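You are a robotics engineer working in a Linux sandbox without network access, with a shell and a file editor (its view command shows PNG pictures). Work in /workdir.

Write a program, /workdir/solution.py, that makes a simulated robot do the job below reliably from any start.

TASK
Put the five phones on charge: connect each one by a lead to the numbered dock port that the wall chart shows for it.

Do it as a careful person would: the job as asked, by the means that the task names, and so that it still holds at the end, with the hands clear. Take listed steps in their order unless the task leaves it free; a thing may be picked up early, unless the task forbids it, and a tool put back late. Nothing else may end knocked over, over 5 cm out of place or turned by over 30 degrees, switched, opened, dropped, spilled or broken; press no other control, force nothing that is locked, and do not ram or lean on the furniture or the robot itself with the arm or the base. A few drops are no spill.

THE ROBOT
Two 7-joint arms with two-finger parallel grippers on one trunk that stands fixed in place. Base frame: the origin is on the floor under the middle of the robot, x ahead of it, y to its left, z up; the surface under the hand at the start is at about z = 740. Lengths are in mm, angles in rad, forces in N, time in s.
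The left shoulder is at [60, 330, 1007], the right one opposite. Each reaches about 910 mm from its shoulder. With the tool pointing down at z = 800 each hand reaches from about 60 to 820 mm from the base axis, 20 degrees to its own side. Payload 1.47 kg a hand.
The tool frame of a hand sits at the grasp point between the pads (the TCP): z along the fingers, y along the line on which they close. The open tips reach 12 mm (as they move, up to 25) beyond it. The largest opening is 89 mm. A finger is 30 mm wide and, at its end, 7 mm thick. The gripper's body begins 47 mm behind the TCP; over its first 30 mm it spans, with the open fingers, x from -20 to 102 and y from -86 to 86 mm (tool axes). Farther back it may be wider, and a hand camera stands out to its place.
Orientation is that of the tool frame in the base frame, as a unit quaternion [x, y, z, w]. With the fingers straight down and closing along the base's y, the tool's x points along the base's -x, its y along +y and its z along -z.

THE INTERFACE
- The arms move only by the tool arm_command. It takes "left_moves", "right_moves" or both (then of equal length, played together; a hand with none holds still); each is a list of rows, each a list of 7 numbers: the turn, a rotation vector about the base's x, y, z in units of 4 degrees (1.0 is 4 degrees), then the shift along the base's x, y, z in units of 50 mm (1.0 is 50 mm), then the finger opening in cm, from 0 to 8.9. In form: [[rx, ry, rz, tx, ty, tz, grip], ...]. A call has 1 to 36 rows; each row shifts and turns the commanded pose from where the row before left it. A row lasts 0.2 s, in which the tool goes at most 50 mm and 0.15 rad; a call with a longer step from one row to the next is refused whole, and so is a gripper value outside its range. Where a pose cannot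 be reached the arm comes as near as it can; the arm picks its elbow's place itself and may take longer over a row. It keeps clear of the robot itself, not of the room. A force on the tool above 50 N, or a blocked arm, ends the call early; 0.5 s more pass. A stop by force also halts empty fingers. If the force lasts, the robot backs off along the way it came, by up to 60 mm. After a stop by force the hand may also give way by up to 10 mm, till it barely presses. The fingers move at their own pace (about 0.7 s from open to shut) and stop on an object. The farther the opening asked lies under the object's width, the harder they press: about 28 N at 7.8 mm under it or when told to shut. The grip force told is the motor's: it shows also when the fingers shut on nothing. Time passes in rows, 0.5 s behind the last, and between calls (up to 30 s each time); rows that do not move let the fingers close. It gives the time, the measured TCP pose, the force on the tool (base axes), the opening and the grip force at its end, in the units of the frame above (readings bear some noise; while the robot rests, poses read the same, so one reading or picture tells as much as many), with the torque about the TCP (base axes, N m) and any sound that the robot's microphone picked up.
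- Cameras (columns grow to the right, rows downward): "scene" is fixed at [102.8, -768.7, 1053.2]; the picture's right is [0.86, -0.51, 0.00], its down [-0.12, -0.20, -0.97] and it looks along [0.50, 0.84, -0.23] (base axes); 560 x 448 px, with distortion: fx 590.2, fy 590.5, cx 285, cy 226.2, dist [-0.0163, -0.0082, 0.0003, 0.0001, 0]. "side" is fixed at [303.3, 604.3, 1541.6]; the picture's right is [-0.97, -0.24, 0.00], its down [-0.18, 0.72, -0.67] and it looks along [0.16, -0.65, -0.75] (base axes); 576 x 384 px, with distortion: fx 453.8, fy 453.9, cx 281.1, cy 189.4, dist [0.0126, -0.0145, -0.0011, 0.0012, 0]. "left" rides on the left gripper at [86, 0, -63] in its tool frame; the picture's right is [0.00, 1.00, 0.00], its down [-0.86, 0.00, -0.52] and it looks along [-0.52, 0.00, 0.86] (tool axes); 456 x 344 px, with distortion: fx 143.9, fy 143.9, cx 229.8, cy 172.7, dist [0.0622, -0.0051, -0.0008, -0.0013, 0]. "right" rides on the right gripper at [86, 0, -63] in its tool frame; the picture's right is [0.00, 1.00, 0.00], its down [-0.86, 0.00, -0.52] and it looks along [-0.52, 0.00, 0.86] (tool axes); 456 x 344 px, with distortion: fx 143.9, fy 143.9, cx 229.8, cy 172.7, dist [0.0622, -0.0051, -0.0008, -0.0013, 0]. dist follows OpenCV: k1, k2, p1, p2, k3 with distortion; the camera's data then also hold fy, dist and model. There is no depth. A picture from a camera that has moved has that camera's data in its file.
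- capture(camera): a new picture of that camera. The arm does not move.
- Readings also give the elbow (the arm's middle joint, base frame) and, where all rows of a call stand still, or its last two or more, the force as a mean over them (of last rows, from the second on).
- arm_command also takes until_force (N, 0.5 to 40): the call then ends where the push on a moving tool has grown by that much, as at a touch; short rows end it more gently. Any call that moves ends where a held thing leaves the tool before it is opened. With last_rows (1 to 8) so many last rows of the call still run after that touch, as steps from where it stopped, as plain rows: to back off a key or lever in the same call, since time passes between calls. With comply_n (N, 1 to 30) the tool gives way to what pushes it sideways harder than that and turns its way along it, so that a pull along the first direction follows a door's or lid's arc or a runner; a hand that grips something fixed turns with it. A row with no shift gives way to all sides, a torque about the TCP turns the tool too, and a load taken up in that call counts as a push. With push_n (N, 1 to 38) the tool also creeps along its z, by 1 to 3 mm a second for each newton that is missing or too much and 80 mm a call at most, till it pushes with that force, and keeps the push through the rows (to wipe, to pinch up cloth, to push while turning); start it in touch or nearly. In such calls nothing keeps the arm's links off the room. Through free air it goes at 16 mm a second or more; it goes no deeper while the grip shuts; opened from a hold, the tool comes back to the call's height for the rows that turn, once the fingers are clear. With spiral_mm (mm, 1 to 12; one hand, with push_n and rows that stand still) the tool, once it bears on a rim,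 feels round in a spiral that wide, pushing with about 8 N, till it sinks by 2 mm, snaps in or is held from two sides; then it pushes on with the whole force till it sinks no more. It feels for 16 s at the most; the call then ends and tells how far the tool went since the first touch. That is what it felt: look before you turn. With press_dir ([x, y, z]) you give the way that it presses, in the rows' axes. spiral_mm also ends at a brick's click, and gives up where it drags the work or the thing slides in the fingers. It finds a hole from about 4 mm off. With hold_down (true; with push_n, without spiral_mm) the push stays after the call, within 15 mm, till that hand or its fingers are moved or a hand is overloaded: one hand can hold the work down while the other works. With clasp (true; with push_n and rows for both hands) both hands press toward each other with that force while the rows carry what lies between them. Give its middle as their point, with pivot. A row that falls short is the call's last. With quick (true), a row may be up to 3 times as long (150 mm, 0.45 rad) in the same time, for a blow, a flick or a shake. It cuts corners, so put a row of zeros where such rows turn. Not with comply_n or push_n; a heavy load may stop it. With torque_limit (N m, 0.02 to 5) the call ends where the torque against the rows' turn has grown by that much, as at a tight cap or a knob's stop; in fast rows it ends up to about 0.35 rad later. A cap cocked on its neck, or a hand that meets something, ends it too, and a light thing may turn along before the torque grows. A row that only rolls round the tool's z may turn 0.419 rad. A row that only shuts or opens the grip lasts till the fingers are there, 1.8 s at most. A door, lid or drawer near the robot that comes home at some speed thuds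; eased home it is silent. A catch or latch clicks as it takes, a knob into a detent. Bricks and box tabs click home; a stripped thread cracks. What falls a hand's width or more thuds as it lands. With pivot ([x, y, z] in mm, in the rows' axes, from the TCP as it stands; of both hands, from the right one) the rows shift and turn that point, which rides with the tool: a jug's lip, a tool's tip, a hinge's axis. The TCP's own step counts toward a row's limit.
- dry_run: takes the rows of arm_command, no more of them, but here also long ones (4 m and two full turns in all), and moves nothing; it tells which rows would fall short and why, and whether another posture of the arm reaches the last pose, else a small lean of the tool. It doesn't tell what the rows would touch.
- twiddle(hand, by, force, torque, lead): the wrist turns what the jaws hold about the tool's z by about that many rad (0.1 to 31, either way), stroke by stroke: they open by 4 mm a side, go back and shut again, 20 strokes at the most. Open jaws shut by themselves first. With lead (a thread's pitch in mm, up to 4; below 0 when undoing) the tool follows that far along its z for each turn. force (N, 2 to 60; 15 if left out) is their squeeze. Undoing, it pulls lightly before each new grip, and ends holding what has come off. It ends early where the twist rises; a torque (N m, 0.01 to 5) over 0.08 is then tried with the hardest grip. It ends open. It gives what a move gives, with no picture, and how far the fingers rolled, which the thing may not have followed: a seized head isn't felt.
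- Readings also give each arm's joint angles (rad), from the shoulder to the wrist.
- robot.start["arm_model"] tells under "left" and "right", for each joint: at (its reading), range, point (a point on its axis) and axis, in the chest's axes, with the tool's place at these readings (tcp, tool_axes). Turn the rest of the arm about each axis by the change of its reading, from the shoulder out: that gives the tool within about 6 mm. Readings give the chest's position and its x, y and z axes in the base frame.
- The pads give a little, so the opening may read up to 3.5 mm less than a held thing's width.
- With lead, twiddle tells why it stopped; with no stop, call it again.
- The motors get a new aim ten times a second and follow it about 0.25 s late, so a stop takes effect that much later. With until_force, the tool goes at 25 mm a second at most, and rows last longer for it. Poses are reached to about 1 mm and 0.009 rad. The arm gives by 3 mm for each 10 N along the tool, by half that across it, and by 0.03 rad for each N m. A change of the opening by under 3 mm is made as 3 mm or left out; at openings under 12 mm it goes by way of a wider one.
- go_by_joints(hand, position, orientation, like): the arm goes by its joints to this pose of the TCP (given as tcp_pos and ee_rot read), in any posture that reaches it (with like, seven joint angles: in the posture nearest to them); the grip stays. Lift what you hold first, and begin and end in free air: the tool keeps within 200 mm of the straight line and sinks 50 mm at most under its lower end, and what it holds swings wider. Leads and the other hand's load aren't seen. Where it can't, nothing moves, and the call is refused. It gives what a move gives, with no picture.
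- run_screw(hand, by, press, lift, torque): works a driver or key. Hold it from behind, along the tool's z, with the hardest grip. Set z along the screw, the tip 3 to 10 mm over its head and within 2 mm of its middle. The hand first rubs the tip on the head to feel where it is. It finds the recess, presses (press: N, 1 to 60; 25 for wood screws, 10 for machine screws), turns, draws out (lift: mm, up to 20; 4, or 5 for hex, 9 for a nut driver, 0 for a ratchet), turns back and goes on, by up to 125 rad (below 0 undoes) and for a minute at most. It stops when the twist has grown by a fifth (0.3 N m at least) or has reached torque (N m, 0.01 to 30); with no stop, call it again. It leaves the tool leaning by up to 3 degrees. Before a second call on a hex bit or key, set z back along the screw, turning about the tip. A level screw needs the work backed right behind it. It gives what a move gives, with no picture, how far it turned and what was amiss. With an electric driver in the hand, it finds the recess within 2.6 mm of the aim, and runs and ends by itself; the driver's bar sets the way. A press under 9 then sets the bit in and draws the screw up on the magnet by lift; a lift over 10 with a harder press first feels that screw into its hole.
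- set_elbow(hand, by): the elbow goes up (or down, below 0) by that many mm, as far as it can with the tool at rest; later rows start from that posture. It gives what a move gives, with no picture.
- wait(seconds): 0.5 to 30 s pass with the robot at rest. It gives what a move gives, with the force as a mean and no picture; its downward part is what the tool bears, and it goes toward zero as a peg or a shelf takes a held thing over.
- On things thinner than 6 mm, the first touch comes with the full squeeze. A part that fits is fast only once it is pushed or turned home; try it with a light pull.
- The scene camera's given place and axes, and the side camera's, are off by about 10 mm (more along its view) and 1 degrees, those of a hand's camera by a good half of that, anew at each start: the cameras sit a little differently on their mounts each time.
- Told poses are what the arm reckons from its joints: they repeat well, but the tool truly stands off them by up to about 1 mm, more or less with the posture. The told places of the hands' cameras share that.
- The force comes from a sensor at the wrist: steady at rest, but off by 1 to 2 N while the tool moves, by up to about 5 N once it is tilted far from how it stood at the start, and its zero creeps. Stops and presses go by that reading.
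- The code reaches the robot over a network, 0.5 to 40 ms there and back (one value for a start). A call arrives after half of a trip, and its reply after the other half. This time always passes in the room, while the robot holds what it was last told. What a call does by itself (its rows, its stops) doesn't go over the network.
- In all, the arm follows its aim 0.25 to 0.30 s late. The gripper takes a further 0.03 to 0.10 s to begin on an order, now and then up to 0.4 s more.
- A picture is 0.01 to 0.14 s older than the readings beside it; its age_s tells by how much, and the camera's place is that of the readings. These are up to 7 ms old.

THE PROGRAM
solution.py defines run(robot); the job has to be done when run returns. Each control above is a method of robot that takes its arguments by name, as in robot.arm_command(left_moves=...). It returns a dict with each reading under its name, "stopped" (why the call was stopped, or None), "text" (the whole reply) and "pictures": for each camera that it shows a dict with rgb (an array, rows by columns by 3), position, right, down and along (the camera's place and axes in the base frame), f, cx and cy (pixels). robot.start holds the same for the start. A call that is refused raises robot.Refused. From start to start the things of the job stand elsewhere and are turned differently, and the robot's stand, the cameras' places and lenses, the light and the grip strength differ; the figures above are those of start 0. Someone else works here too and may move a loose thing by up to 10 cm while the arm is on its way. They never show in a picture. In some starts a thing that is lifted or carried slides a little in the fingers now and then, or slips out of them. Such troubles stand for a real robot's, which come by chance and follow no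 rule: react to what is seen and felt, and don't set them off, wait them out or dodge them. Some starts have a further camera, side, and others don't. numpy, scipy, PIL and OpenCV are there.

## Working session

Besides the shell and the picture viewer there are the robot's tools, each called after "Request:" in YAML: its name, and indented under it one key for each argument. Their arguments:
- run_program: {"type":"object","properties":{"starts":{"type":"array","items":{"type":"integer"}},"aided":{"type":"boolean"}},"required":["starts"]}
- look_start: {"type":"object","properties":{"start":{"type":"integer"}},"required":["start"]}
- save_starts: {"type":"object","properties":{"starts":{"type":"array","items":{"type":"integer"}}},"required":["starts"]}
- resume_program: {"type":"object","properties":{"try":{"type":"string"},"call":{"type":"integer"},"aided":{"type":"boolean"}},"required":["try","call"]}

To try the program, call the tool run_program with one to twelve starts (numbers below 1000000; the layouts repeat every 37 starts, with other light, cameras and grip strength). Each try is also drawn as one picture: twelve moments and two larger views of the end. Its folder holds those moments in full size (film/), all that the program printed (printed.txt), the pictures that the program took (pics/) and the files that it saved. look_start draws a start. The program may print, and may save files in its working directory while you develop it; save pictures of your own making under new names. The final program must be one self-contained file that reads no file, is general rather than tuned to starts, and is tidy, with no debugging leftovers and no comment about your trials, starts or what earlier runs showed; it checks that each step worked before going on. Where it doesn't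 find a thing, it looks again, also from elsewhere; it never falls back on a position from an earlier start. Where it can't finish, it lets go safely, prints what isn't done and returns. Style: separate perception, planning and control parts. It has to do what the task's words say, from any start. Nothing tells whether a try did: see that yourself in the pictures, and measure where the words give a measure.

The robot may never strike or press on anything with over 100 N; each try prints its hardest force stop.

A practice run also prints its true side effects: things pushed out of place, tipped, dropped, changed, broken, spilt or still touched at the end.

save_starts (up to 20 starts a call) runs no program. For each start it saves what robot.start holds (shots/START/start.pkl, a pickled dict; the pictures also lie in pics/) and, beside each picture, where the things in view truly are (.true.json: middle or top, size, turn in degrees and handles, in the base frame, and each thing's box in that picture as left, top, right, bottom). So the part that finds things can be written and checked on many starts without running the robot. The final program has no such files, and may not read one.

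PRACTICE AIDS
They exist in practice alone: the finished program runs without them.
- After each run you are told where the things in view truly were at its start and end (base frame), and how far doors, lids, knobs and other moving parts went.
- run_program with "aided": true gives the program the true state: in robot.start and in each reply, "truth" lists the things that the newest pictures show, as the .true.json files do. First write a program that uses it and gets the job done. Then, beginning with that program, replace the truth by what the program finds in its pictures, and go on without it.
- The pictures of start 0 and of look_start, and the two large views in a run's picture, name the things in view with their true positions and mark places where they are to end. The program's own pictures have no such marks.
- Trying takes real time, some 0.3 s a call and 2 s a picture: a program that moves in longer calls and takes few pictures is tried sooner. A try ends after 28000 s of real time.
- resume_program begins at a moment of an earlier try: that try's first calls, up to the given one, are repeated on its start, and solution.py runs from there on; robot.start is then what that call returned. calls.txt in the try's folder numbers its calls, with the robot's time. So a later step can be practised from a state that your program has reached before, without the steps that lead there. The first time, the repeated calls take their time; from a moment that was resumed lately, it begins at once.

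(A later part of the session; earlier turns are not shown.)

View /workdir/tmp/a.png

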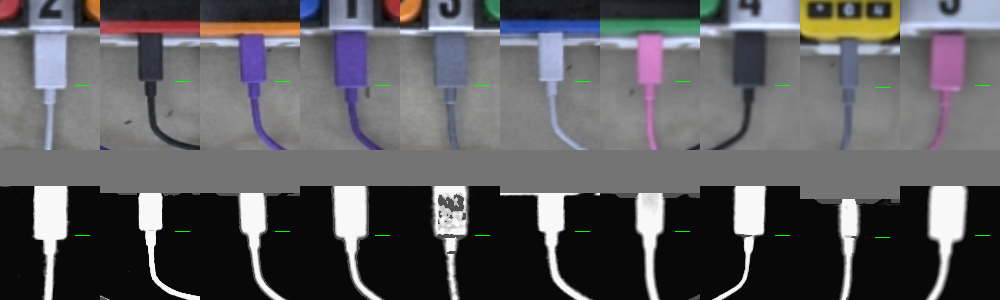

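```bash
cd /workdir && wc -l src/*.py && cat src/00_head.py src/10_things.py src/20_geometry.py src/50_plan.py
```

```text
   17 src/00_head.py
   61 src/10_things.py
  113 src/20_geometry.py
   81 src/30_view.py
  122 src/35_dock.py
  115 src/40_chart.py
  242 src/45_plugs.py
  225 src/50_plan.py
  218 src/60_control.py
  315 src/70_job.py
 1509 total
"""Put five phones on charge: lead each one to the dock port that the wall chart gives it.

Parts: known things, geometry, perception, planning, control, and the job itself.
Lengths are in mm, forces in N and angles in degrees unless a name says otherwise.

The dock frame has its origin on the table, under the middle of the dock's face:
x points into the dock, y along it to the left and z up.
"""
from dataclasses import dataclass, field, replace
from itertools import product

import cv2
import numpy as np
from scipy import ndimage
from scipy.optimize import least_squares, linear_sum_assignment, minimize
from scipy.spatial.transform import Rotation


# ======================================================================================
# Known things: sizes and colours, but no places
# ======================================================================================

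TABLE_HEIGHT = 740.0
BAYS = 5
PITCH = 104.0
PORT_Y = PITCH * (2 - np.arange(BAYS))          # ports and their labels, from left to right
PHONE_Y = PORT_Y + PITCH / 2                    # phone cradles, from left to right
LABEL_WIDTH, LABEL_HEIGHT, LABEL_Z = 66.6, 30.4, 19.0
PORT_Z, PHONE_FACE_X, PHONE_SOCKET_Z = 19.6, 2.0, 48.9
WALL_DISTANCE = 250.0                           # roughly; it only sets the scale of the chart

FINGER_LENGTH = 25.0                            # beyond the TCP, when nearly shut
FINGER_WIDTH = 30.0
FINGER_THICKNESS = 7.0
KNUCKLE_THICKNESS = 11.5
FINGER_PROFILE = ((0, 16.9, 17, 40, 45, 55, 62, 67),      # height above the finger's end, and
                  (7, 7, 11.5, 11.5, 16, 23, 30, 45))     # how far out it reaches from its pad


@dataclass(frozen=True)
class PlugKind:
    """A plug's sizes. Places along it count from its middle towards its tip."""
    name: str
    width: float
    height: float
    rear: float         # rear and front of the moulded body
    front: float
    tip: float
    tip_width: float
    tip_height: float
    grip: float         # where the TCP holds it
    travel: float       # how deep the tip goes into its socket


WIDE = PlugKind("wide", 16.0, 9.0, -13.0, 13.0, 22.0, 12.0, 4.5, -5.0, 8.0)
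SLIM = PlugKind("slim", 12.0, 8.0, -11.0, 12.5, 19.0, 8.3, 2.6, -4.5, 6.5)
ROUND = PlugKind("round", 9.0, 9.0, -14.0, 9.0, 23.0, 3.5, 3.5, -8.0, 13.5)
RELIEF_LENGTH, RELIEF_WIDTH = 8.0, 5.5
CORD_LENGTH, CORD_WIDTH = 395.0, 3.2


@dataclass(frozen=True)
class Lead:
    """A lead: a wide plug at one end and `phone_plug` at the other."""
    name: str
    phone_plug: PlugKind
    colour: tuple       # red, green and blue of a lit face, as multiples of the table's
    shades: tuple       # how much darker and lighter it can look


LEADS = (Lead("white", SLIM, (1.16, 1.23, 1.45), (0.72, 1.35)),
         Lead("black", SLIM, (0.31, 0.33, 0.40), (0.30, 1.60)),
         Lead("purple", SLIM, (0.61, 0.48, 1.08), (0.50, 1.45)),
         Lead("pink", SLIM, (1.20, 0.78, 1.14), (0.55, 1.30)),
         Lead("grey", ROUND, (0.65, 0.71, 0.86), (0.68, 1.20)))
METAL_COLOUR, METAL_SHADES = (0.72, 0.75, 0.87), (0.55, 2.2)
TABLE_SHADES = (0.55, 1.2)


# ======================================================================================
# Geometry
# ======================================================================================

UP = np.array([0.0, 0.0, 1.0])


def turn(axis, degrees):
    return Rotation.from_euler(axis, degrees, degrees=True).as_matrix()


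def heading(yaw):
    return np.array([np.cos(np.radians(yaw)), np.sin(np.radians(yaw)), 0.0])


def wrap(degrees):
    return (degrees + 180.0) % 360.0 - 180.0


def hand_axes(yaw=0.0, tilt=0.0, roll=0.0):
    """Tool axes: fingers down and the camera behind them, then tilted ahead, rolled and yawed."""
    return turn("z", yaw) @ turn("x", roll) @ turn("y", -tilt) @ np.diag([-1.0, 1.0, -1.0])


@dataclass
class Pose:
    """A frame, given by its origin and its axes (columns) in an outer frame."""
    origin: np.ndarray
    axes: np.ndarray

    def __post_init__(self):
        self.origin = np.array(self.origin, float)

    def outer(self, points):
        return np.asarray(points, float) @ self.axes.T + self.origin

    def inner(self, points):
        return (np.asarray(points, float) - self.origin) @ self.axes

    def __matmul__(self, other):
        return Pose(self.outer(other.origin), self.axes @ other.axes)

    def inverse(self):
        return Pose(self.inner(np.zeros(3)), self.axes.T)

    def shifted(self, by):
        return Pose(self.origin + by, self.axes)

    def at_height(self, z):
        return Pose([*self.origin[:2], z], self.axes)


def level_pose(x, y, z, yaw):
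    return Pose([x, y, z], turn("z", yaw))


class Kinematics:
    """One arm's model: finds a posture, elbow out and clear of the joint limits, for a pose."""

    EASY_POSTURE = np.array([-0.5, 0.7, 1.0, 2.2, -0.8, 0.9, -2.0])
    STIFFNESS = np.array([0.0, 0.5, 1.0, 0.0, 0.0, 0.0, 0.0])
    LIMIT_MARGIN = 0.55

    def __init__(self, start, side):
        model = start["arm_model"][side]
        self.chest = Pose(start["chest position"], np.array(start["chest axes"]).T)
        self.at = np.array(model["at"])
        self.axis = np.array(model["axis"]) / np.linalg.norm(model["axis"], axis=1)[:, None]
        self.point = np.array(model["point"])
        self.low, self.high = np.array(model["range"]).T
        self.low[[1, 5]] = 0.0  # shoulder and wrist stay on one side of their singular postures
        axes = Rotation.from_matrix(np.array(model["tool_axes"]).T).as_matrix()
        self.tool = Pose(model["tcp"], axes)

    def _forward(self, joints):
        """The tool's pose and its Jacobian, in the chest's axes."""
        turns = Rotation.from_rotvec(self.axis * (joints - self.at)[:, None]).as_matrix()
        frame, axes, points = Pose(np.zeros(3), np.eye(3)), [], []
        for rotation, axis, point in zip(turns, self.axis, self.point):
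            axes.append(frame.axes @ axis)
            points.append(frame.outer(point))
            frame = frame @ Pose(point - rotation @ point, rotation)
        tool = frame @ self.tool
        return tool, np.vstack([np.cross(axes, tool.origin - points).T, np.transpose(axes)])

    def posture(self, pose):
        """Joint angles for a pose in the base frame and the least room to a limit (rad), or None."""
        goal = self.chest.inverse() @ pose
        weight = np.repeat([0.1, 30.0], 3)

        def crowding(joints):
            return (np.maximum(joints - self.high + self.LIMIT_MARGIN, 0)
                    + np.minimum(joints - self.low - self.LIMIT_MARGIN, 0))

        def residual(joints):
            tool = self._forward(joints)[0]
            miss = np.r_[tool.origin - goal.origin,
                         Rotation.from_matrix(tool.axes @ goal.axes.T).as_rotvec()]
            return np.r_[weight * miss, 0.1 * self.STIFFNESS * (joints - self.EASY_POSTURE),
                         0.4 * crowding(joints)]

        def jacobian(joints):
            return np.vstack([weight[:, None] * self._forward(joints)[1], np.diag(0.1 * self.STIFFNESS),
                              np.diag(0.4 * (crowding(joints) != 0))])

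        for wrist in (-2.0, 1.0):
            seed = np.r_[self.EASY_POSTURE[:6], wrist]
            fit = least_squares(residual, seed, jacobian, bounds=(self.low, self.high), max_nfev=60,
                                ftol=1e-5)
            if np.abs(fit.fun[:6]).max() < 0.1:
                return fit.x, float(np.minimum(fit.x - self.low, self.high - fit.x).min())
        return None

# ======================================================================================
# Planning
# ======================================================================================

FINGER_GAP = 3.2            # between each open finger and the plug
CROWDED = 15.0              # mm^2 of other things in the fingers' way
WAITING_X = -72.0           # how far before the dock a plug is laid down
LANE_REACH = 38.0           # how far to either side of its socket a cord gets in the fingers' way
MOST_TURN = 100.0
PATIENCE = 2                # setbacks after which other plugs get their turn


@dataclass(eq=False)
class Task:
    """One plug and the socket that it has to go into."""
    lead: Lead
    kind: PlugKind
    socket: np.ndarray
    socket_name: str
    plug: Plug = None
    joined: bool = False
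    shifts: int = 0
    setbacks: int = 0

    @property
    def seated_place(self):
        """Where the plug's middle is when it is home."""
        return self.socket + [self.kind.travel - self.kind.tip, 0, 0]

    @property
    def lost(self):
        return not self.joined and self.plug is None

    def __str__(self):
        return f"{self.lead.name} lead's {self.kind.name} plug into {self.socket_name}"


def plan_tasks(bays, port_of, plugs):
    """Give each phone the nearest lead that fits its socket, and make a task of each plug."""
    cost = np.zeros((BAYS, BAYS))
    for (row, lead), (column, bay) in product(enumerate(LEADS), enumerate(bays)):
        ys = [plug.centre[1] for plug in plugs if plug.lead is lead]
        cost[row, column] = (1e6 * abs(bay.socket_width - lead.phone_plug.tip_width)
                             + ((np.mean(ys) - PHONE_Y[column]) ** 2 if ys else 0.0))
    tasks = []
    for lead, bay in zip(LEADS, linear_sum_assignment(cost)[1]):
        phone = np.array([PHONE_FACE_X, PHONE_Y[bay], PHONE_SOCKET_Z])
        port = np.array([0.0, PORT_Y[port_of[bay]], PORT_Z])
        tasks += [Task(lead, lead.phone_plug, phone, f"phone {bay + 1} from the left"),
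                  Task(lead, WIDE, port, f"port {port_of[bay] + 1}")]
    return tasks


@dataclass
class Hold:
    """A place to shut the fingers: on a plug, or on its cord."""
    pose: Pose          # on the table under the TCP, with x towards the plug's tip
    width: float
    on_plug: bool = True
    crowding: float = 0.0       # how much of other things lies in the fingers' way (mm^2)

    @property
    def clean(self):
        return self.on_plug and self.crowding < CROWDED

    @property
    def opening(self):
        return max(self.width + 2 * FINGER_GAP, 13.0)

    def hand(self, flip=0.0, roll=0.0):
        """The hand there, with the finger ends on the table. A flip of 180 has it facing back."""
        return self.pose @ Pose(FINGER_LENGTH * UP, hand_axes(flip, 0, roll))

    def footprint(self):
        """Points of the table that have to be clear for the fingers to take nothing else."""
        half = np.array([FINGER_WIDTH / 2 + 2, self.opening / 2 + FINGER_THICKNESS + 1])
        return self.pose.outer(plane_grid([*-half, 0], [0, 1, 0], [1, 0, 0], 2 * half[::-1] + 1, 1.0))


def plug_hold(plug):
    return Hold(plug.pose @ level_pose(plug.kind.grip, 0, 0, 0), plug.width)


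def cord_holds(cord):
    """Holds along a traced cord, from the plug outwards."""
    holds = []
    for middle in range(4, len(cord) - 3):
        chord = cord[middle - 3] - cord[middle + 3]
        place = cord[middle - 3:middle + 4].mean(axis=0)
        holds.append(Hold(level_pose(*place[:2], 0, np.degrees(np.arctan2(chord[1], chord[0]))), CORD_WIDTH, False))
    return holds


def hits_fixture(hold, tasks):
    """Whether the fingers, on their way down, would meet the dock or a plug in its socket."""
    y = np.arange(-280.0, 320.0, 4.0)
    solid = [np.c_[0 * y, y, 0 * y + PHONE_SOCKET_Z + 7]]
    for task in tasks:
        if task.joined:
            x = np.arange(-48.0, 0.0, 3.0)
            half = np.where(x > -28, task.kind.width, RELIEF_WIDTH) / 2
            solid += [task.socket + np.c_[x, side * half, 0 * x + task.kind.height / 2] for side in (1, -1)]
    along, across, height = np.abs(hold.pose.inner(np.concatenate(solid))).T
    outline = hold.opening / 2 + np.interp(height, *FINGER_PROFILE)
    return bool(((along < FINGER_WIDTH / 2 + 2) & (across < outline + 1)).any())


def hits_bottle(hand, bottle):
    """Whether the camera, behind a low hand, would come too near these points of the spray bottle."""
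    camera = hand.outer([CAMERA_IN_HAND[0], 0, 0])
    return bool((np.linalg.norm(bottle[:, :2] - camera[:2], axis=1) < 42).any())


def choose_hold(patch, task, tasks):
    """The plug's own hold if it is free, else the freest one on its cord, or None."""
    cord = trace_cord(patch, task.plug)
    clutter = patch.clutter(task.plug, cord) | ~patch.known
    holds = [replace(hold, crowding=float(patch.sample(clutter, hold.footprint(), outside=1.0).sum()))
             for hold in [plug_hold(task.plug)] + cord_holds(cord) if not hits_fixture(hold, tasks)]

    def cost(hold):
        if hold.on_plug:
            return 0.0 if hold.clean else 40 + hold.crowding
        return max(hold.crowding, CROWDED / 2) + np.linalg.norm(hold.pose.origin - task.plug.centre) / 5

    return min(holds, key=cost, default=None)


def mouth_pose(task, grip_height):
    """The hand with the plug's tip just at its socket; it took the plug at a TCP height."""
    kind = task.kind
    return Pose(task.socket + [kind.grip - kind.tip, 0, grip_height - kind.height / 2], hand_axes())


def partner(task, tasks):
    return next(other for other in tasks if other.lead is task.lead and other is not task)


def laid_at(plug, y, x=WAITING_X):
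    """The plug lying in the lane at y, turned towards the dock as far as a wrist can at one go."""
    return replace(plug, centre=np.array([x, y, 0.0]), yaw=plug.yaw - np.clip(plug.yaw, -MOST_TURN, MOST_TURN))


def carried(plug, hand_before, hand_after):
    """The plug after a hand has moved it."""
    pose = hand_after @ hand_before.inverse() @ plug.pose
    yaw = float(np.degrees(np.arctan2(pose.axes[1, 0], pose.axes[0, 0])))
    return replace(plug, centre=pose.origin * [1, 1, 0], yaw=yaw, on_edge=False)


def free_place(patch, plug, wish, dragged):
    """The place nearest to the wished one where the fingers will find the plug free.

    A plug that is dragged doesn't get over other cords, so its own has to lie clear of them there.
    """
    clutter = patch.clutter(plug, trace_cord(patch, plug))
    room = cv2.distanceTransform(np.uint8(~clutter), cv2.DIST_L2, 5) * patch.step
    others = without_specks(clutter & (patch.evidence[plug.lead] < 0), 40 / patch.step ** 2)
    trail = plane_grid([-95, -9, 0], [0, 1, 0], [1, 0, 0], (20, 80), 2.0)

    def cost(place):
        clear = patch.sample(room, plug_hold(place).footprint()[::3, ::3], outside=10.0)
        crossed = patch.sample(others, place.pose.outer(trail)).mean() if dragged else 0.0
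        return (np.linalg.norm((place.centre - wish.centre) * [0.6, 1, 0]) / 10 + 80 * crossed
                + np.interp(clear.min(), [0, 10], [7, 0]) + 15 * np.interp(clear, [0, 6], [1, 0]).mean())

    return min((replace(wish, centre=np.array([x, wish.centre[1] + dy, 0.0]))
                for x, dy in product(WAITING_X + np.arange(-90, 11, 10), range(-64, 65, 4))), key=cost)


def sockets_y(task, tasks):
    """Where along the dock the lead's phone and its port are."""
    phone, port = sorted((task, partner(task, tasks)), key=lambda end: end.kind is WIDE)
    return phone.socket[1], port.socket[1]


def in_lane(y, tasks):
    """The tasks whose loose plugs lie in the lane that runs back from the dock at y."""
    return [task for task in tasks
            if task.plug is not None and abs(plug_hold(task.plug).pose.origin[1] - y) < LANE_REACH]


def changes_sides(task, y, other_y, tasks):
    """Whether a lead's two loose plugs would swap sides on going to these places along the dock."""
    other = partner(task, tasks).plug
    return other is not None and (task.plug.centre[1] - other.centre[1]) * (y - other_y) < 0


def waiting_lane(task, due, tasks):
    """The free lane, near its own phone, where a plug can wait while the due one is connected."""
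    other = partner(task, tasks)
    other_y = other.socket[1] if other is due or other.plug is None else other.plug.centre[1]
    taken = [end.socket[1] for end in tasks if end.joined or end is due]

    def cost(y):
        return (abs(y - sockets_y(task, tasks)[0]) + abs(y - task.plug.centre[1]) / 10
                + 80 * len(set(in_lane(y, tasks)) - {task, due, other})
                + 150 * changes_sides(task, y, other_y, tasks))

    return min((y for y in (PORT_Y[0] + PITCH, *PORT_Y, task.socket[1]) if y not in taken), key=cost)


def next_step(tasks):
    """The next task, and the place to lay its plug at (None if it is to go into its socket).

    The leads have their turns from left to right. A wide plug that has to go to the right of its
    phone waits till the end, since its cord would run over leads that are still loose. A cord
    also buries what lies in the lane behind its socket, so that lane is cleared first.
    """
    def rank(task):
        phone_y, port_y = sockets_y(task, tasks)
        late = task.kind is WIDE and port_y < phone_y
        return task.setbacks // (PATIENCE + 1), late, phone_y if late else -phone_y, task.kind is not WIDE

    due = min((task for task in tasks if task.plug is not None), key=rank, default=None)
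    if due is None:
        return None, None
    in_way, other = in_lane(due.socket[1], tasks), partner(due, tasks)
    if other.plug is not None and changes_sides(due, due.socket[1], other.plug.centre[1], tasks):
        in_way.append(other)
    for task in sorted(in_way, key=rank):
        if task is not due and max(task.shifts, task.setbacks) <= PATIENCE:
            return task, laid_at(task.plug, waiting_lane(task, due, tasks))
    return due, None
```

```bash
cd /workdir && cat src/60_control.py src/70_job.py
```

```text
# ======================================================================================
# Control
# ======================================================================================

class Arm:
    """One arm, with its camera. Poses and forces are given in `frame`.

    Rows are relative to the commanded pose, so that pose is tracked as `aim`.
    """

    MAX_ROWS = 36
    MAX_TURN = 0.12

    def __init__(self, robot, side):
        self.robot, self.side = robot, side
        self.sign = 1 if side == "left" else -1
        self.kinematics = Kinematics(robot.start, side)
        self.reply = robot.start
        self.frame, self.mount = level_pose(0, 0, TABLE_HEIGHT, 0), np.zeros(6)
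        self.aim = self.pose
        self.opening = min(self.width, 89.0)
        self.parked = False
        self.heard_pop = False

    def work_in(self, frame):
        self.aim, self.frame = frame.inverse() @ self.frame @ self.aim, frame

    def _call(self, control, **arguments):
        self.reply = control(**arguments)
        self.heard_pop |= self.heard("pop")

    def _read(self, name):
        return self.reply[f"{self.side}_{name}"]

    @property
    def pose_in_base(self):
        return Pose(self._read("tcp_pos"), Rotation.from_quat(self._read("ee_rot")).as_matrix())

    @property
    def pose(self):
        return self.frame.inverse() @ self.pose_in_base

    @property
    def width(self):
        return float(self._read("width"))

    @property
    def force(self):
        return self.reply.get(f"{self.side}_mean force", self._read("contact_force")) @ self.frame.axes

    def heard(self, sound):
        return sound in str(self.reply.get("heard", ""))

    def room(self, poses):
        """How far the joints stay from their limits along the poses (rad); below 0 if out of reach."""
        found = [self.kinematics.posture(self.frame @ pose) for pose in poses]
        if None in found or any(np.abs(one[0] - two[0]).max() > 2.8 for one, two in zip(found, found[1:])):
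            return -1.0
        return min(room for _, room in found)

    def _rows(self, poses, step):
        rows, last = [], self.aim
        for pose in poses:
            shift = self.frame.axes @ (pose.origin - last.origin)
            spin = self.frame.axes @ Rotation.from_matrix(pose.axes @ last.axes.T).as_rotvec()
            count = int(max(1, np.ceil(np.linalg.norm(shift) / step),
                            np.ceil(np.linalg.norm(spin) / self.MAX_TURN)))
            row = np.r_[np.degrees(spin) / 4 / count, shift / 50 / count, self.opening / 10]
            rows += [row.tolist()] * count
            last = pose
        return rows

    def move(self, *poses, step=35.0, opening=None, rest=0, pressing=False, **options):
        """Go straight through the poses; tells whether the last one was reached without a stop."""
        if opening is not None:
            self.opening = float(np.clip(opening, 0, 89))
        rows = self._rows(poses, step) + [[0.0] * 6 + [self.opening / 10]] * rest
        for first in range(0, len(rows), self.MAX_ROWS):
            self._call(self.robot.arm_command, **{f"{self.side}_moves": rows[first:first + self.MAX_ROWS]}, **options)
            if self.reply["stopped"] or "out of reach" in self.reply["text"]:
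                self.aim = self.pose
                return False
        if poses:
            self.aim = poses[-1]
        if not pressing:
            error = self.pose.origin - self.aim.origin
            if np.linalg.norm(error) > 4.0:
                self.aim = self.pose
                return False
            self.aim = self.aim.shifted(0.25 * error)
        return True

    def shift(self, by, **options):
        return self.move(self.aim.shifted(by), **options)

    def rise_to(self, height, **options):
        return self.aim.origin[2] >= height - 2 or self.move(self.aim.at_height(height), **options)

    def set_opening(self, opening, **options):
        self.move(opening=opening, rest=2, **options)

    def travel(self, pose):
        """Go through free air by the joints, into an easy posture; tells whether it got there."""
        goal = self.frame @ pose
        found = self.kinematics.posture(goal)
        if found is None:
            return False
        try:
            self._call(self.robot.go_by_joints, hand=self.side, position=goal.origin.tolist(),
                       orientation=Rotation.from_matrix(goal.axes).as_quat().tolist(), like=found[0].tolist())
        except self.robot.Refused:
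            return self.move(pose)
        arrived = not self.reply["stopped"] and np.linalg.norm(self.pose.origin - pose.origin) < 4.0
        self.aim = pose if arrived else self.pose
        return arrived

    def look(self):
        picture = self.robot.capture(camera=self.side)["pictures"][self.side]
        return View(picture, self.pose_in_base, self.width, self.frame, self.mount)


class Arms:
    """Both arms. One works over the table at a time, while the other waits at its side."""

    CLEAR_HEIGHT = 100.0        # of the TCP: the fingers pass over the dock and its cords
    TRAVEL_HEIGHT = 200.0

    def __init__(self, robot):
        self.left, self.right = Arm(robot, "left"), Arm(robot, "right")

    def __iter__(self):
        return iter((self.left, self.right))

    @property
    def busy(self):
        return self.right if self.left.parked else self.left

    def best_for(self, *poses):
        """The arm that goes through the poses most easily, or None."""
        rooms = {arm: arm.room(poses) for arm in self}
        middle = np.mean([pose.origin[1] for pose in poses])
        arm = max(rooms, key=lambda arm: min(rooms[arm], 0.3) + arm.sign * middle / 2000)
        return arm if rooms[arm] > 0.03 else None

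    def park(self, arm):
        if not arm.parked:
            arm.rise_to(self.TRAVEL_HEIGHT)
            rest = Pose([330, 500 * arm.sign, TABLE_HEIGHT + 280], hand_axes(30 * arm.sign))
            arm.parked = arm.travel(arm.frame.inverse() @ rest)

    def bring(self, arm, pose, opening=None):
        """Take an empty hand to a pose over the table; tells whether it got there."""
        self.park(self.right if arm is self.left else self.left)
        if not arm.parked:
            arm.rise_to(self.CLEAR_HEIGHT)
            if arm.move(pose, opening=opening, rest=1):
                return True
            arm.rise_to(self.TRAVEL_HEIGHT)
        arm.parked = False
        return (arm.travel(pose.at_height(max(pose.origin[2], self.TRAVEL_HEIGHT)))
                and arm.move(pose, opening=opening, rest=1))


def touch_down(arm, height, force):
    """Lower the hand till it touches something; returns the height of the finger ends there."""
    arm.move(arm.aim.at_height(height + 6), step=5, until_force=force + 2)
    if not arm.reply["stopped"]:
        arm.move(arm.aim.at_height(height - 4), step=1.2, until_force=force)
    return arm.pose.origin[2] - FINGER_LENGTH


def ease(arm, axes):
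    """Let go of the push and the side loads, so that the hand merely holds what it grips."""
    arm.move(Pose(arm.pose.origin, axes), step=4, rest=2, pressing=True)


def push_home(arm, mouth, kind, depth=-3.0):
    """Push the held plug in, from `depth` on. At `mouth` its tip just meets the socket.

    The hand gives way to side loads. Returns "home", or else "rim" or "jammed" with the hand drawn back.
    """
    start = mouth.shifted([depth, 0, 0])
    arm.move(start, step=5, rest=2)
    zero, felt, touch = arm.force, np.zeros(3), np.inf
    for stroke in (4,) + (3,) * 13:
        arm.shift([stroke, 0.35 * felt[1], 0.22 * felt[2]], step=1.5, rest=2, pressing=True)
        felt, depth = arm.force - zero, arm.pose.origin[0] - mouth.origin[0]
        if arm.heard("snap"):
            ease(arm, mouth.axes)
            return "home"
        touch = min(touch, depth) if -felt[0] > 2.5 else touch
        at_rim = depth - touch < 1.6 and depth < kind.travel - 2
        if -felt[0] > (19 if at_rim else 38) or depth > kind.travel + 5 or arm.width < kind.width - 4:
            break
    ease(arm, mouth.axes)
    arm.move(Pose([start.origin[0], *arm.aim.origin[1:]], start.axes), step=2, until_force=12)
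    return "rim" if at_rim else "jammed"


def let_go(arm):
    """Open the fingers just enough and draw them back, without lifting a cord that clings to them."""
    arm.set_opening(max(arm.width + 2 * FINGER_GAP, 13.0) if arm.opening == 0 else arm.opening)
    back = -arm.aim.axes[:, 2]
    clear = arm.aim.shifted(back * (Arms.CLEAR_HEIGHT + 5 - arm.aim.origin[2]) / back[2] - [3, 0, 0])
    for wider in (0, 6, 6):
        if arm.move(clear, step=5, until_force=5, opening=arm.opening + wider):
            return


def lay_down(arm, hand, lift):
    """Bring what the hand holds low over the table to a new pose, and let go. Returns where that was."""
    above = max(arm.aim.origin[2], FINGER_LENGTH + lift)
    arm.move(arm.aim.at_height(above), hand.at_height(above), step=6, until_force=7)
    touch_down(arm, FINGER_LENGTH, 2.5)
    reached = arm.pose
    let_go(arm)
    return reached

# ======================================================================================
# The job
# ======================================================================================

class GiveUp(Exception):
    """The job can't be carried on."""


class Job:
    DOCK_LOOKS = ((420, 60, 190), (340, 0, 230), (500, 160, 210), (460, -60, 170))
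    LABEL_LOOKS = ((-110, 70, 135, 0, 30), (-45, 170, 95, 0, 22), (-55, 20, 90, 30, 22),
                   (-55, 110, 90, -30, 22), (-70, 90, 120, 0, 0))
    CHART_LOOKS = ((70, 20, 345, 55), (30, 60, 330, 60), (80, 90, 380, 50))
    SURVEY_ROWS = ((-40, (215, 75, -65, -205)), (-130, (290, 150, 10, -130, -260)), (15, (285, 145, 5, -135, -250)))
    AIMS = ((0, 0), (0, 1.4), (1.4, 0.7), (-1.4, 0.7), (0, 2.8), (0, -1.4), (2.8, 0), (-2.8, 0))
    MOST_STEPS = 32

    def __init__(self, robot):
        self.arms = Arms(robot)
        self.tasks = []
        self.doubted = []
        self.bottle = np.zeros((0, 3))

    # ---- getting to know the bench

    def find_dock(self):
        arm = self.arms.left
        for x, y, z in self.DOCK_LOOKS:
            self.arms.bring(arm, Pose([x, y, z], hand_axes(0, 35)), opening=24)
            dock, _ = search_dock(arm.look(), level_pose(x + 130, 0, 0, 0), (150, 240), np.arange(-12, 13, 3), 3.0)
            for _ in range(3):
                self.arms.bring(arm, dock @ Pose([-125, 0, 165], hand_axes(0, 35)))
                before, (dock, contrast) = dock, search_dock(arm.look(), dock, (40, 130), np.arange(-4, 5), 2.0)
                print("dock", dock.origin, contrast)
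                if contrast > 0.3 and np.linalg.norm(dock.origin - before.origin) < 50:
                    return arm.frame @ dock
        raise GiveUp("the dock wasn't found")

    def calibrate_arm(self, arm):
        """Tie the arm and its camera to the dock. Returns the views of the labels."""
        for spread in (0, 25, -25):
            views = []
            for x, y, z, yaw, tilt in self.LABEL_LOOKS + ((-95, 100, 85, 0, -25),):
                pose = Pose([x - abs(spread) / 2, arm.sign * y + spread, z], hand_axes(arm.sign * yaw, tilt))
                arm.move(pose, rest=1) if views else self.arms.bring(arm, pose, opening=24)
                views.append(arm.look())
            frame, mount, misfit = calibrate(views[:-1], views[-1], arm.frame)
            print("cal", frame.origin, mount, misfit)
            if misfit < 0.45:
                arm.work_in(frame)
                arm.mount = mount
                return [view.place(frame, mount) for view in views[:-1]]
        raise GiveUp(f"the {arm.side} camera couldn't be tied to the dock")

    def read_assignment(self, label_views):
        """The bays, and for each phone the bay of its port."""
        arm = self.arms.right
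        for x, y, z, tilt in self.CHART_LOOKS:
            self.arms.bring(arm, Pose([x, -y, z], hand_axes(0, tilt)))
            bays, columns = read_bays(label_views), read_chart(arm.look())
            port_of = bays and columns and match_chart(bays, columns)
            print("chart", port_of, bays and [(round(b.hue), round(b.socket_width, 1)) for b in bays])
            if port_of:
                return bays, port_of
        raise GiveUp("the chart couldn't be matched to the dock")

    def lay_flat(self, view, low, high, step):
        hidden = [joined_plug_corners(task.kind, task.socket) for task in self.tasks if task.joined]
        patch = TablePatch(view, low, high, step, hidden)
        self.bottle = np.r_[self.bottle, patch.bottle]
        return patch

    def in_passing(self, things, y_of):
        """Things along the dock, in the order that takes the fewest changes of arm."""
        busy = self.arms.busy
        return sorted(things, key=lambda thing: (y_of(thing) * busy.sign < 0, abs(y_of(thing) - busy.aim.origin[1])))

    def survey(self, x, ys):
        """Look the table over from above a row of places along the dock."""
        patches = []
        for y in self.in_passing(ys, float):
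            arm = self.arms.left if y > 0 else self.arms.right
            if self.arms.bring(arm, Pose([x, y, 135], hand_axes(0, -15))):
                patches.append(self.lay_flat(arm.look(), (-280, y - 150), (0, y + 150), 0.8))
        return patches

    def locate(self, patches, lead):
        """The lead's loose plugs by kind, as far as the patches show them."""
        loose = {task.kind: task.plug for task in self.tasks if task.lead is lead and not task.joined}
        others = [task.plug.centre for task in self.tasks if task.lead is not lead and task.plug is not None]
        return locate_ends(patches, lead, loose, self.doubted + others)

    def update_plugs(self, patches):
        for lead in LEADS:
            found = self.locate(patches, lead)
            for task in self.tasks:
                if task.lead is lead:
                    task.plug = found.get(task.kind)

    def search(self):
        """Find the loose plugs anew, and look from further places while any is missing."""
        patches = []
        for row in self.SURVEY_ROWS:
            patches += self.survey(*row)
            self.update_plugs(patches)
            if not any(task.lost for task in self.tasks):
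                return

    def prepare(self):
        dock = self.find_dock()
        label_views = []
        for arm in self.arms:
            arm.work_in(dock)
            label_views += self.calibrate_arm(arm)
            dock = arm.frame
        bays, port_of = self.read_assignment(label_views)
        patches = self.survey(*self.SURVEY_ROWS[0])
        plugs = [plug for lead in LEADS
                 for plug in locate_ends(patches, lead, {WIDE: None, lead.phone_plug: None}).values()]
        self.tasks = plan_tasks(bays, port_of, plugs)
        self.update_plugs(patches)
        if any(task.lost for task in self.tasks):
            self.search()

    # ---- handling one plug

    def inspect(self, task):
        """Look straight down at the plug and measure it anew. Returns the patch, or None."""
        for _ in range(3):
            expected, other = task.plug, partner(task, self.tasks)
            yaw = float(np.clip(wrap(2 * expected.yaw) / 2, -40, 40))
            over = Pose(expected.centre + 45 * heading(yaw) + 105 * UP, hand_axes(yaw, -12))
            arm = self.arms.best_for(over, mouth_pose(task, FINGER_LENGTH)) or self.arms.best_for(over)
            if arm is None or not self.arms.bring(arm, over, opening=plug_hold(expected).opening):
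                return None
            patch = self.lay_flat(arm.look(), expected.centre[:2] - 130, expected.centre[:2] + 130, 0.5)
            found = self.locate([patch], task.lead)
            if task.kind not in found:
                return None
            task.plug = measure_plug(patch, found[task.kind])
            if other.kind in found and found[other.kind].fit > 0.45:
                other.plug = found[other.kind]
            if np.linalg.norm(task.plug.centre - expected.centre) < 30:
                return patch
        return None

    def grip(self, arm, hand, opening):
        """Shut the fingers at a pose on the table. Returns how far above it they came to rest."""
        if not self.arms.bring(arm, hand.at_height(Arms.CLEAR_HEIGHT), opening=opening):
            return np.inf
        rest = touch_down(arm, FINGER_LENGTH, 3.0)
        if rest < 8.0:
            arm.shift(0.7 * UP)
            arm.set_opening(0)
        return rest

    def insert(self, arm, task):
        """Carry the held plug to its socket and push it home. Tells whether it went in."""
        mouth = mouth_pose(task, arm.pose.origin[2])
        near = mouth.shifted([-14, 0, 0])
        if not arm.move(arm.aim.at_height(88), mouth.shifted([-30, 0, 0]).at_height(88), near,
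                        step=5, rest=1, until_force=12):
            return False
        DEV("pre", arm, task)
        for dy, dz in self.AIMS:
            if arm.width < task.kind.width - 4:
                return False
            outcome = push_home(arm, mouth.shifted([0, dy, dz]), task.kind)
            if outcome != "rim":
                break
        print("SEATED" if outcome == "home" else "PUSH " + outcome, task, (dy, dz), arm.pose.origin - mouth.origin)
        if outcome != "home":
            arm.move(near, step=5)
        return outcome == "home"

    def connect(self, arm, task, hold):
        """Take the plug and put it into its socket. Tells whether it went in."""
        rest = self.grip(arm, hold.hand(), hold.opening)
        print("GRIP", task, "rest", round(rest, 1), "width", arm.width, "crowding", round(hold.crowding))
        taken = arm.pose
        if rest < 2.2 and abs(arm.width - task.kind.width) < 1.8:
            task.joined = self.insert(arm, task)
        if task.joined or arm.opening > 0 or arm.width < 2:
            let_go(arm)
        else:
            lane = task.plug.centre[1] if rest >= 2.2 else arm.aim.origin[1]
            task.plug = carried(task.plug, taken, lay_down(arm, plug_hold(laid_at(task.plug, lane)).hand(), 5))
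        if task.joined:
            task.plug, self.doubted = None, []
        return task.joined

    def relay(self, task, hold, place):
        """Move the plug to another place on the table. Tells whether the fingers got hold of it."""
        goal = replace(hold, pose=place.pose @ task.plug.pose.inverse() @ hold.pose)
        low, high = sorted((task.plug.centre[1], place.centre[1]))
        lift = max([12.0] + [other.socket[2] + 8 for other in self.tasks
                             if other.joined and low + 20 < other.socket[1] < high - 20])
        roll = (40.0 if task.shifts % 2 else -40.0) if task.plug.on_edge and hold.clean else 0.0
        for flip in (0.0, 180.0):
            hands = hold.hand(flip), goal.hand(flip, roll)
            arm = self.arms.best_for(*hands)
            if arm is None or any(hits_bottle(hand, self.bottle) for hand in hands):
                continue
            rest = self.grip(arm, hands[0], hold.opening)
            print("RELAY", "to", place.centre, "" if hold.on_plug else f"CORD {hold.pose.origin}", "FLIP" * int(flip > 0),
                  "rest", round(rest, 1), "width", arm.width, "crowding", round(hold.crowding))
            if arm.opening > 0 or arm.width < 1:
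                let_go(arm)
                return False
            task.plug = carried(task.plug, arm.pose, lay_down(arm, hands[1], lift if hold.clean else 5.0))
            return True
        return False

    def take_step(self, task, place):
        """Connect the plug, or lay it at a place. Tells whether all went as planned."""
        expected = task.plug
        patch = self.inspect(task)
        DEV("inspect", self.arms.left, task, patch)
        if patch is None:
            self.doubted.append(expected.centre)
            return False
        plug, hold = task.plug, choose_hold(patch, task, self.tasks)
        if hold is None:
            return False
        if (place is None and hold.clean and not plug.on_edge and abs(plug.yaw) < MOST_TURN
                and not hits_bottle(hold.hand(), self.bottle)):
            arm = self.arms.best_for(hold.hand(), mouth_pose(task, FINGER_LENGTH))
            if arm is not None:
                return self.connect(arm, task, hold)
        y = task.socket[1] if place is None else place.centre[1]
        if place is None or not hold.clean:
            y = plug.centre[1] + np.clip(y - plug.centre[1], -40, 40)
        task.shifts += hold.clean
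        task.setbacks += not hold.clean
        wish = laid_at(plug, y) if hold.clean else laid_at(plug, y, np.clip(plug.centre[0] - 15, -130, WAITING_X))
        return self.relay(task, hold, free_place(patch, plug, wish, dragged=not hold.clean))

    # ---- checking the work

    def look_at_joint(self, task):
        """How far the plug is seen to stand out of its socket, or None if it doesn't show there."""
        for x, aside in ((55, 0), (40, 30), (40, -30)):
            over = Pose([x, task.socket[1] + aside, 110], hand_axes(0, -12))
            arm = self.arms.best_for(over)
            if arm is not None and self.arms.bring(arm, over):
                out = measure_joint(arm.look(), task.lead, task.kind, task.seated_place)
                if out is not None:
                    return out
        return None

    def press_in(self, task, out):
        """Feel for a plug that stands out of its socket and push it in. Tells whether it was there."""
        hand = mouth_pose(task, FINGER_LENGTH + 1.5).shifted([task.kind.travel - out, 0, 0])
        arm = self.arms.best_for(hand)
        if arm is None or not self.arms.bring(arm, hand.at_height(105), opening=task.kind.width + 2 * FINGER_GAP):
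            return False
        if arm.move(hand, step=4, until_force=4):
            arm.set_opening(0)
        there = abs(arm.width - task.kind.width) < 1.8
        print("PRESS", task, out, arm.width)
        if there:
            arm.shift([out + 14, 0, 0], step=0.8, until_force=26, pressing=True)
            ease(arm, hand.axes)
        let_go(arm)
        return there

    def check_joints(self):
        """Tells whether every plug that went in is still home. Those that have left are sought anew."""
        for arm in self.arms:
            arm.heard_pop = False
        sound = True
        for task in self.in_passing([task for task in self.tasks if task.joined], lambda task: task.socket[1]):
            out = self.look_at_joint(task)
            if out is None or out > 2.5:
                sound = False
                task.joined = self.press_in(task, out or 0.0) or out is not None
        if any(task.lost for task in self.tasks):
            self.search()
        return sound

    def connect_all(self):
        rounds = 0
        for _ in range(self.MOST_STEPS):
            if any(arm.heard_pop for arm in self.arms):
                self.check_joints()
            DEV("state", self)
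            task, place = next_step(self.tasks)
            if task is not None:
                print("TASK", task, place and place.centre)
                if not self.take_step(task, place):
                    task.setbacks += 1
                    self.search()
            elif rounds == 3 or self.check_joints() and all(task.joined for task in self.tasks):
                return
            else:
                rounds += 1


def DEV(*a):
    pass


def run(robot):
    job = Job(robot)
    try:
        job.prepare()
        job.connect_all()
    except GiveUp as reason:
        print(f"Stopped: {reason}.")
    for arm in job.arms:
        job.arms.park(arm)
    for task in job.tasks:
        if not task.joined:
            print(f"Not done: {task}.")
```

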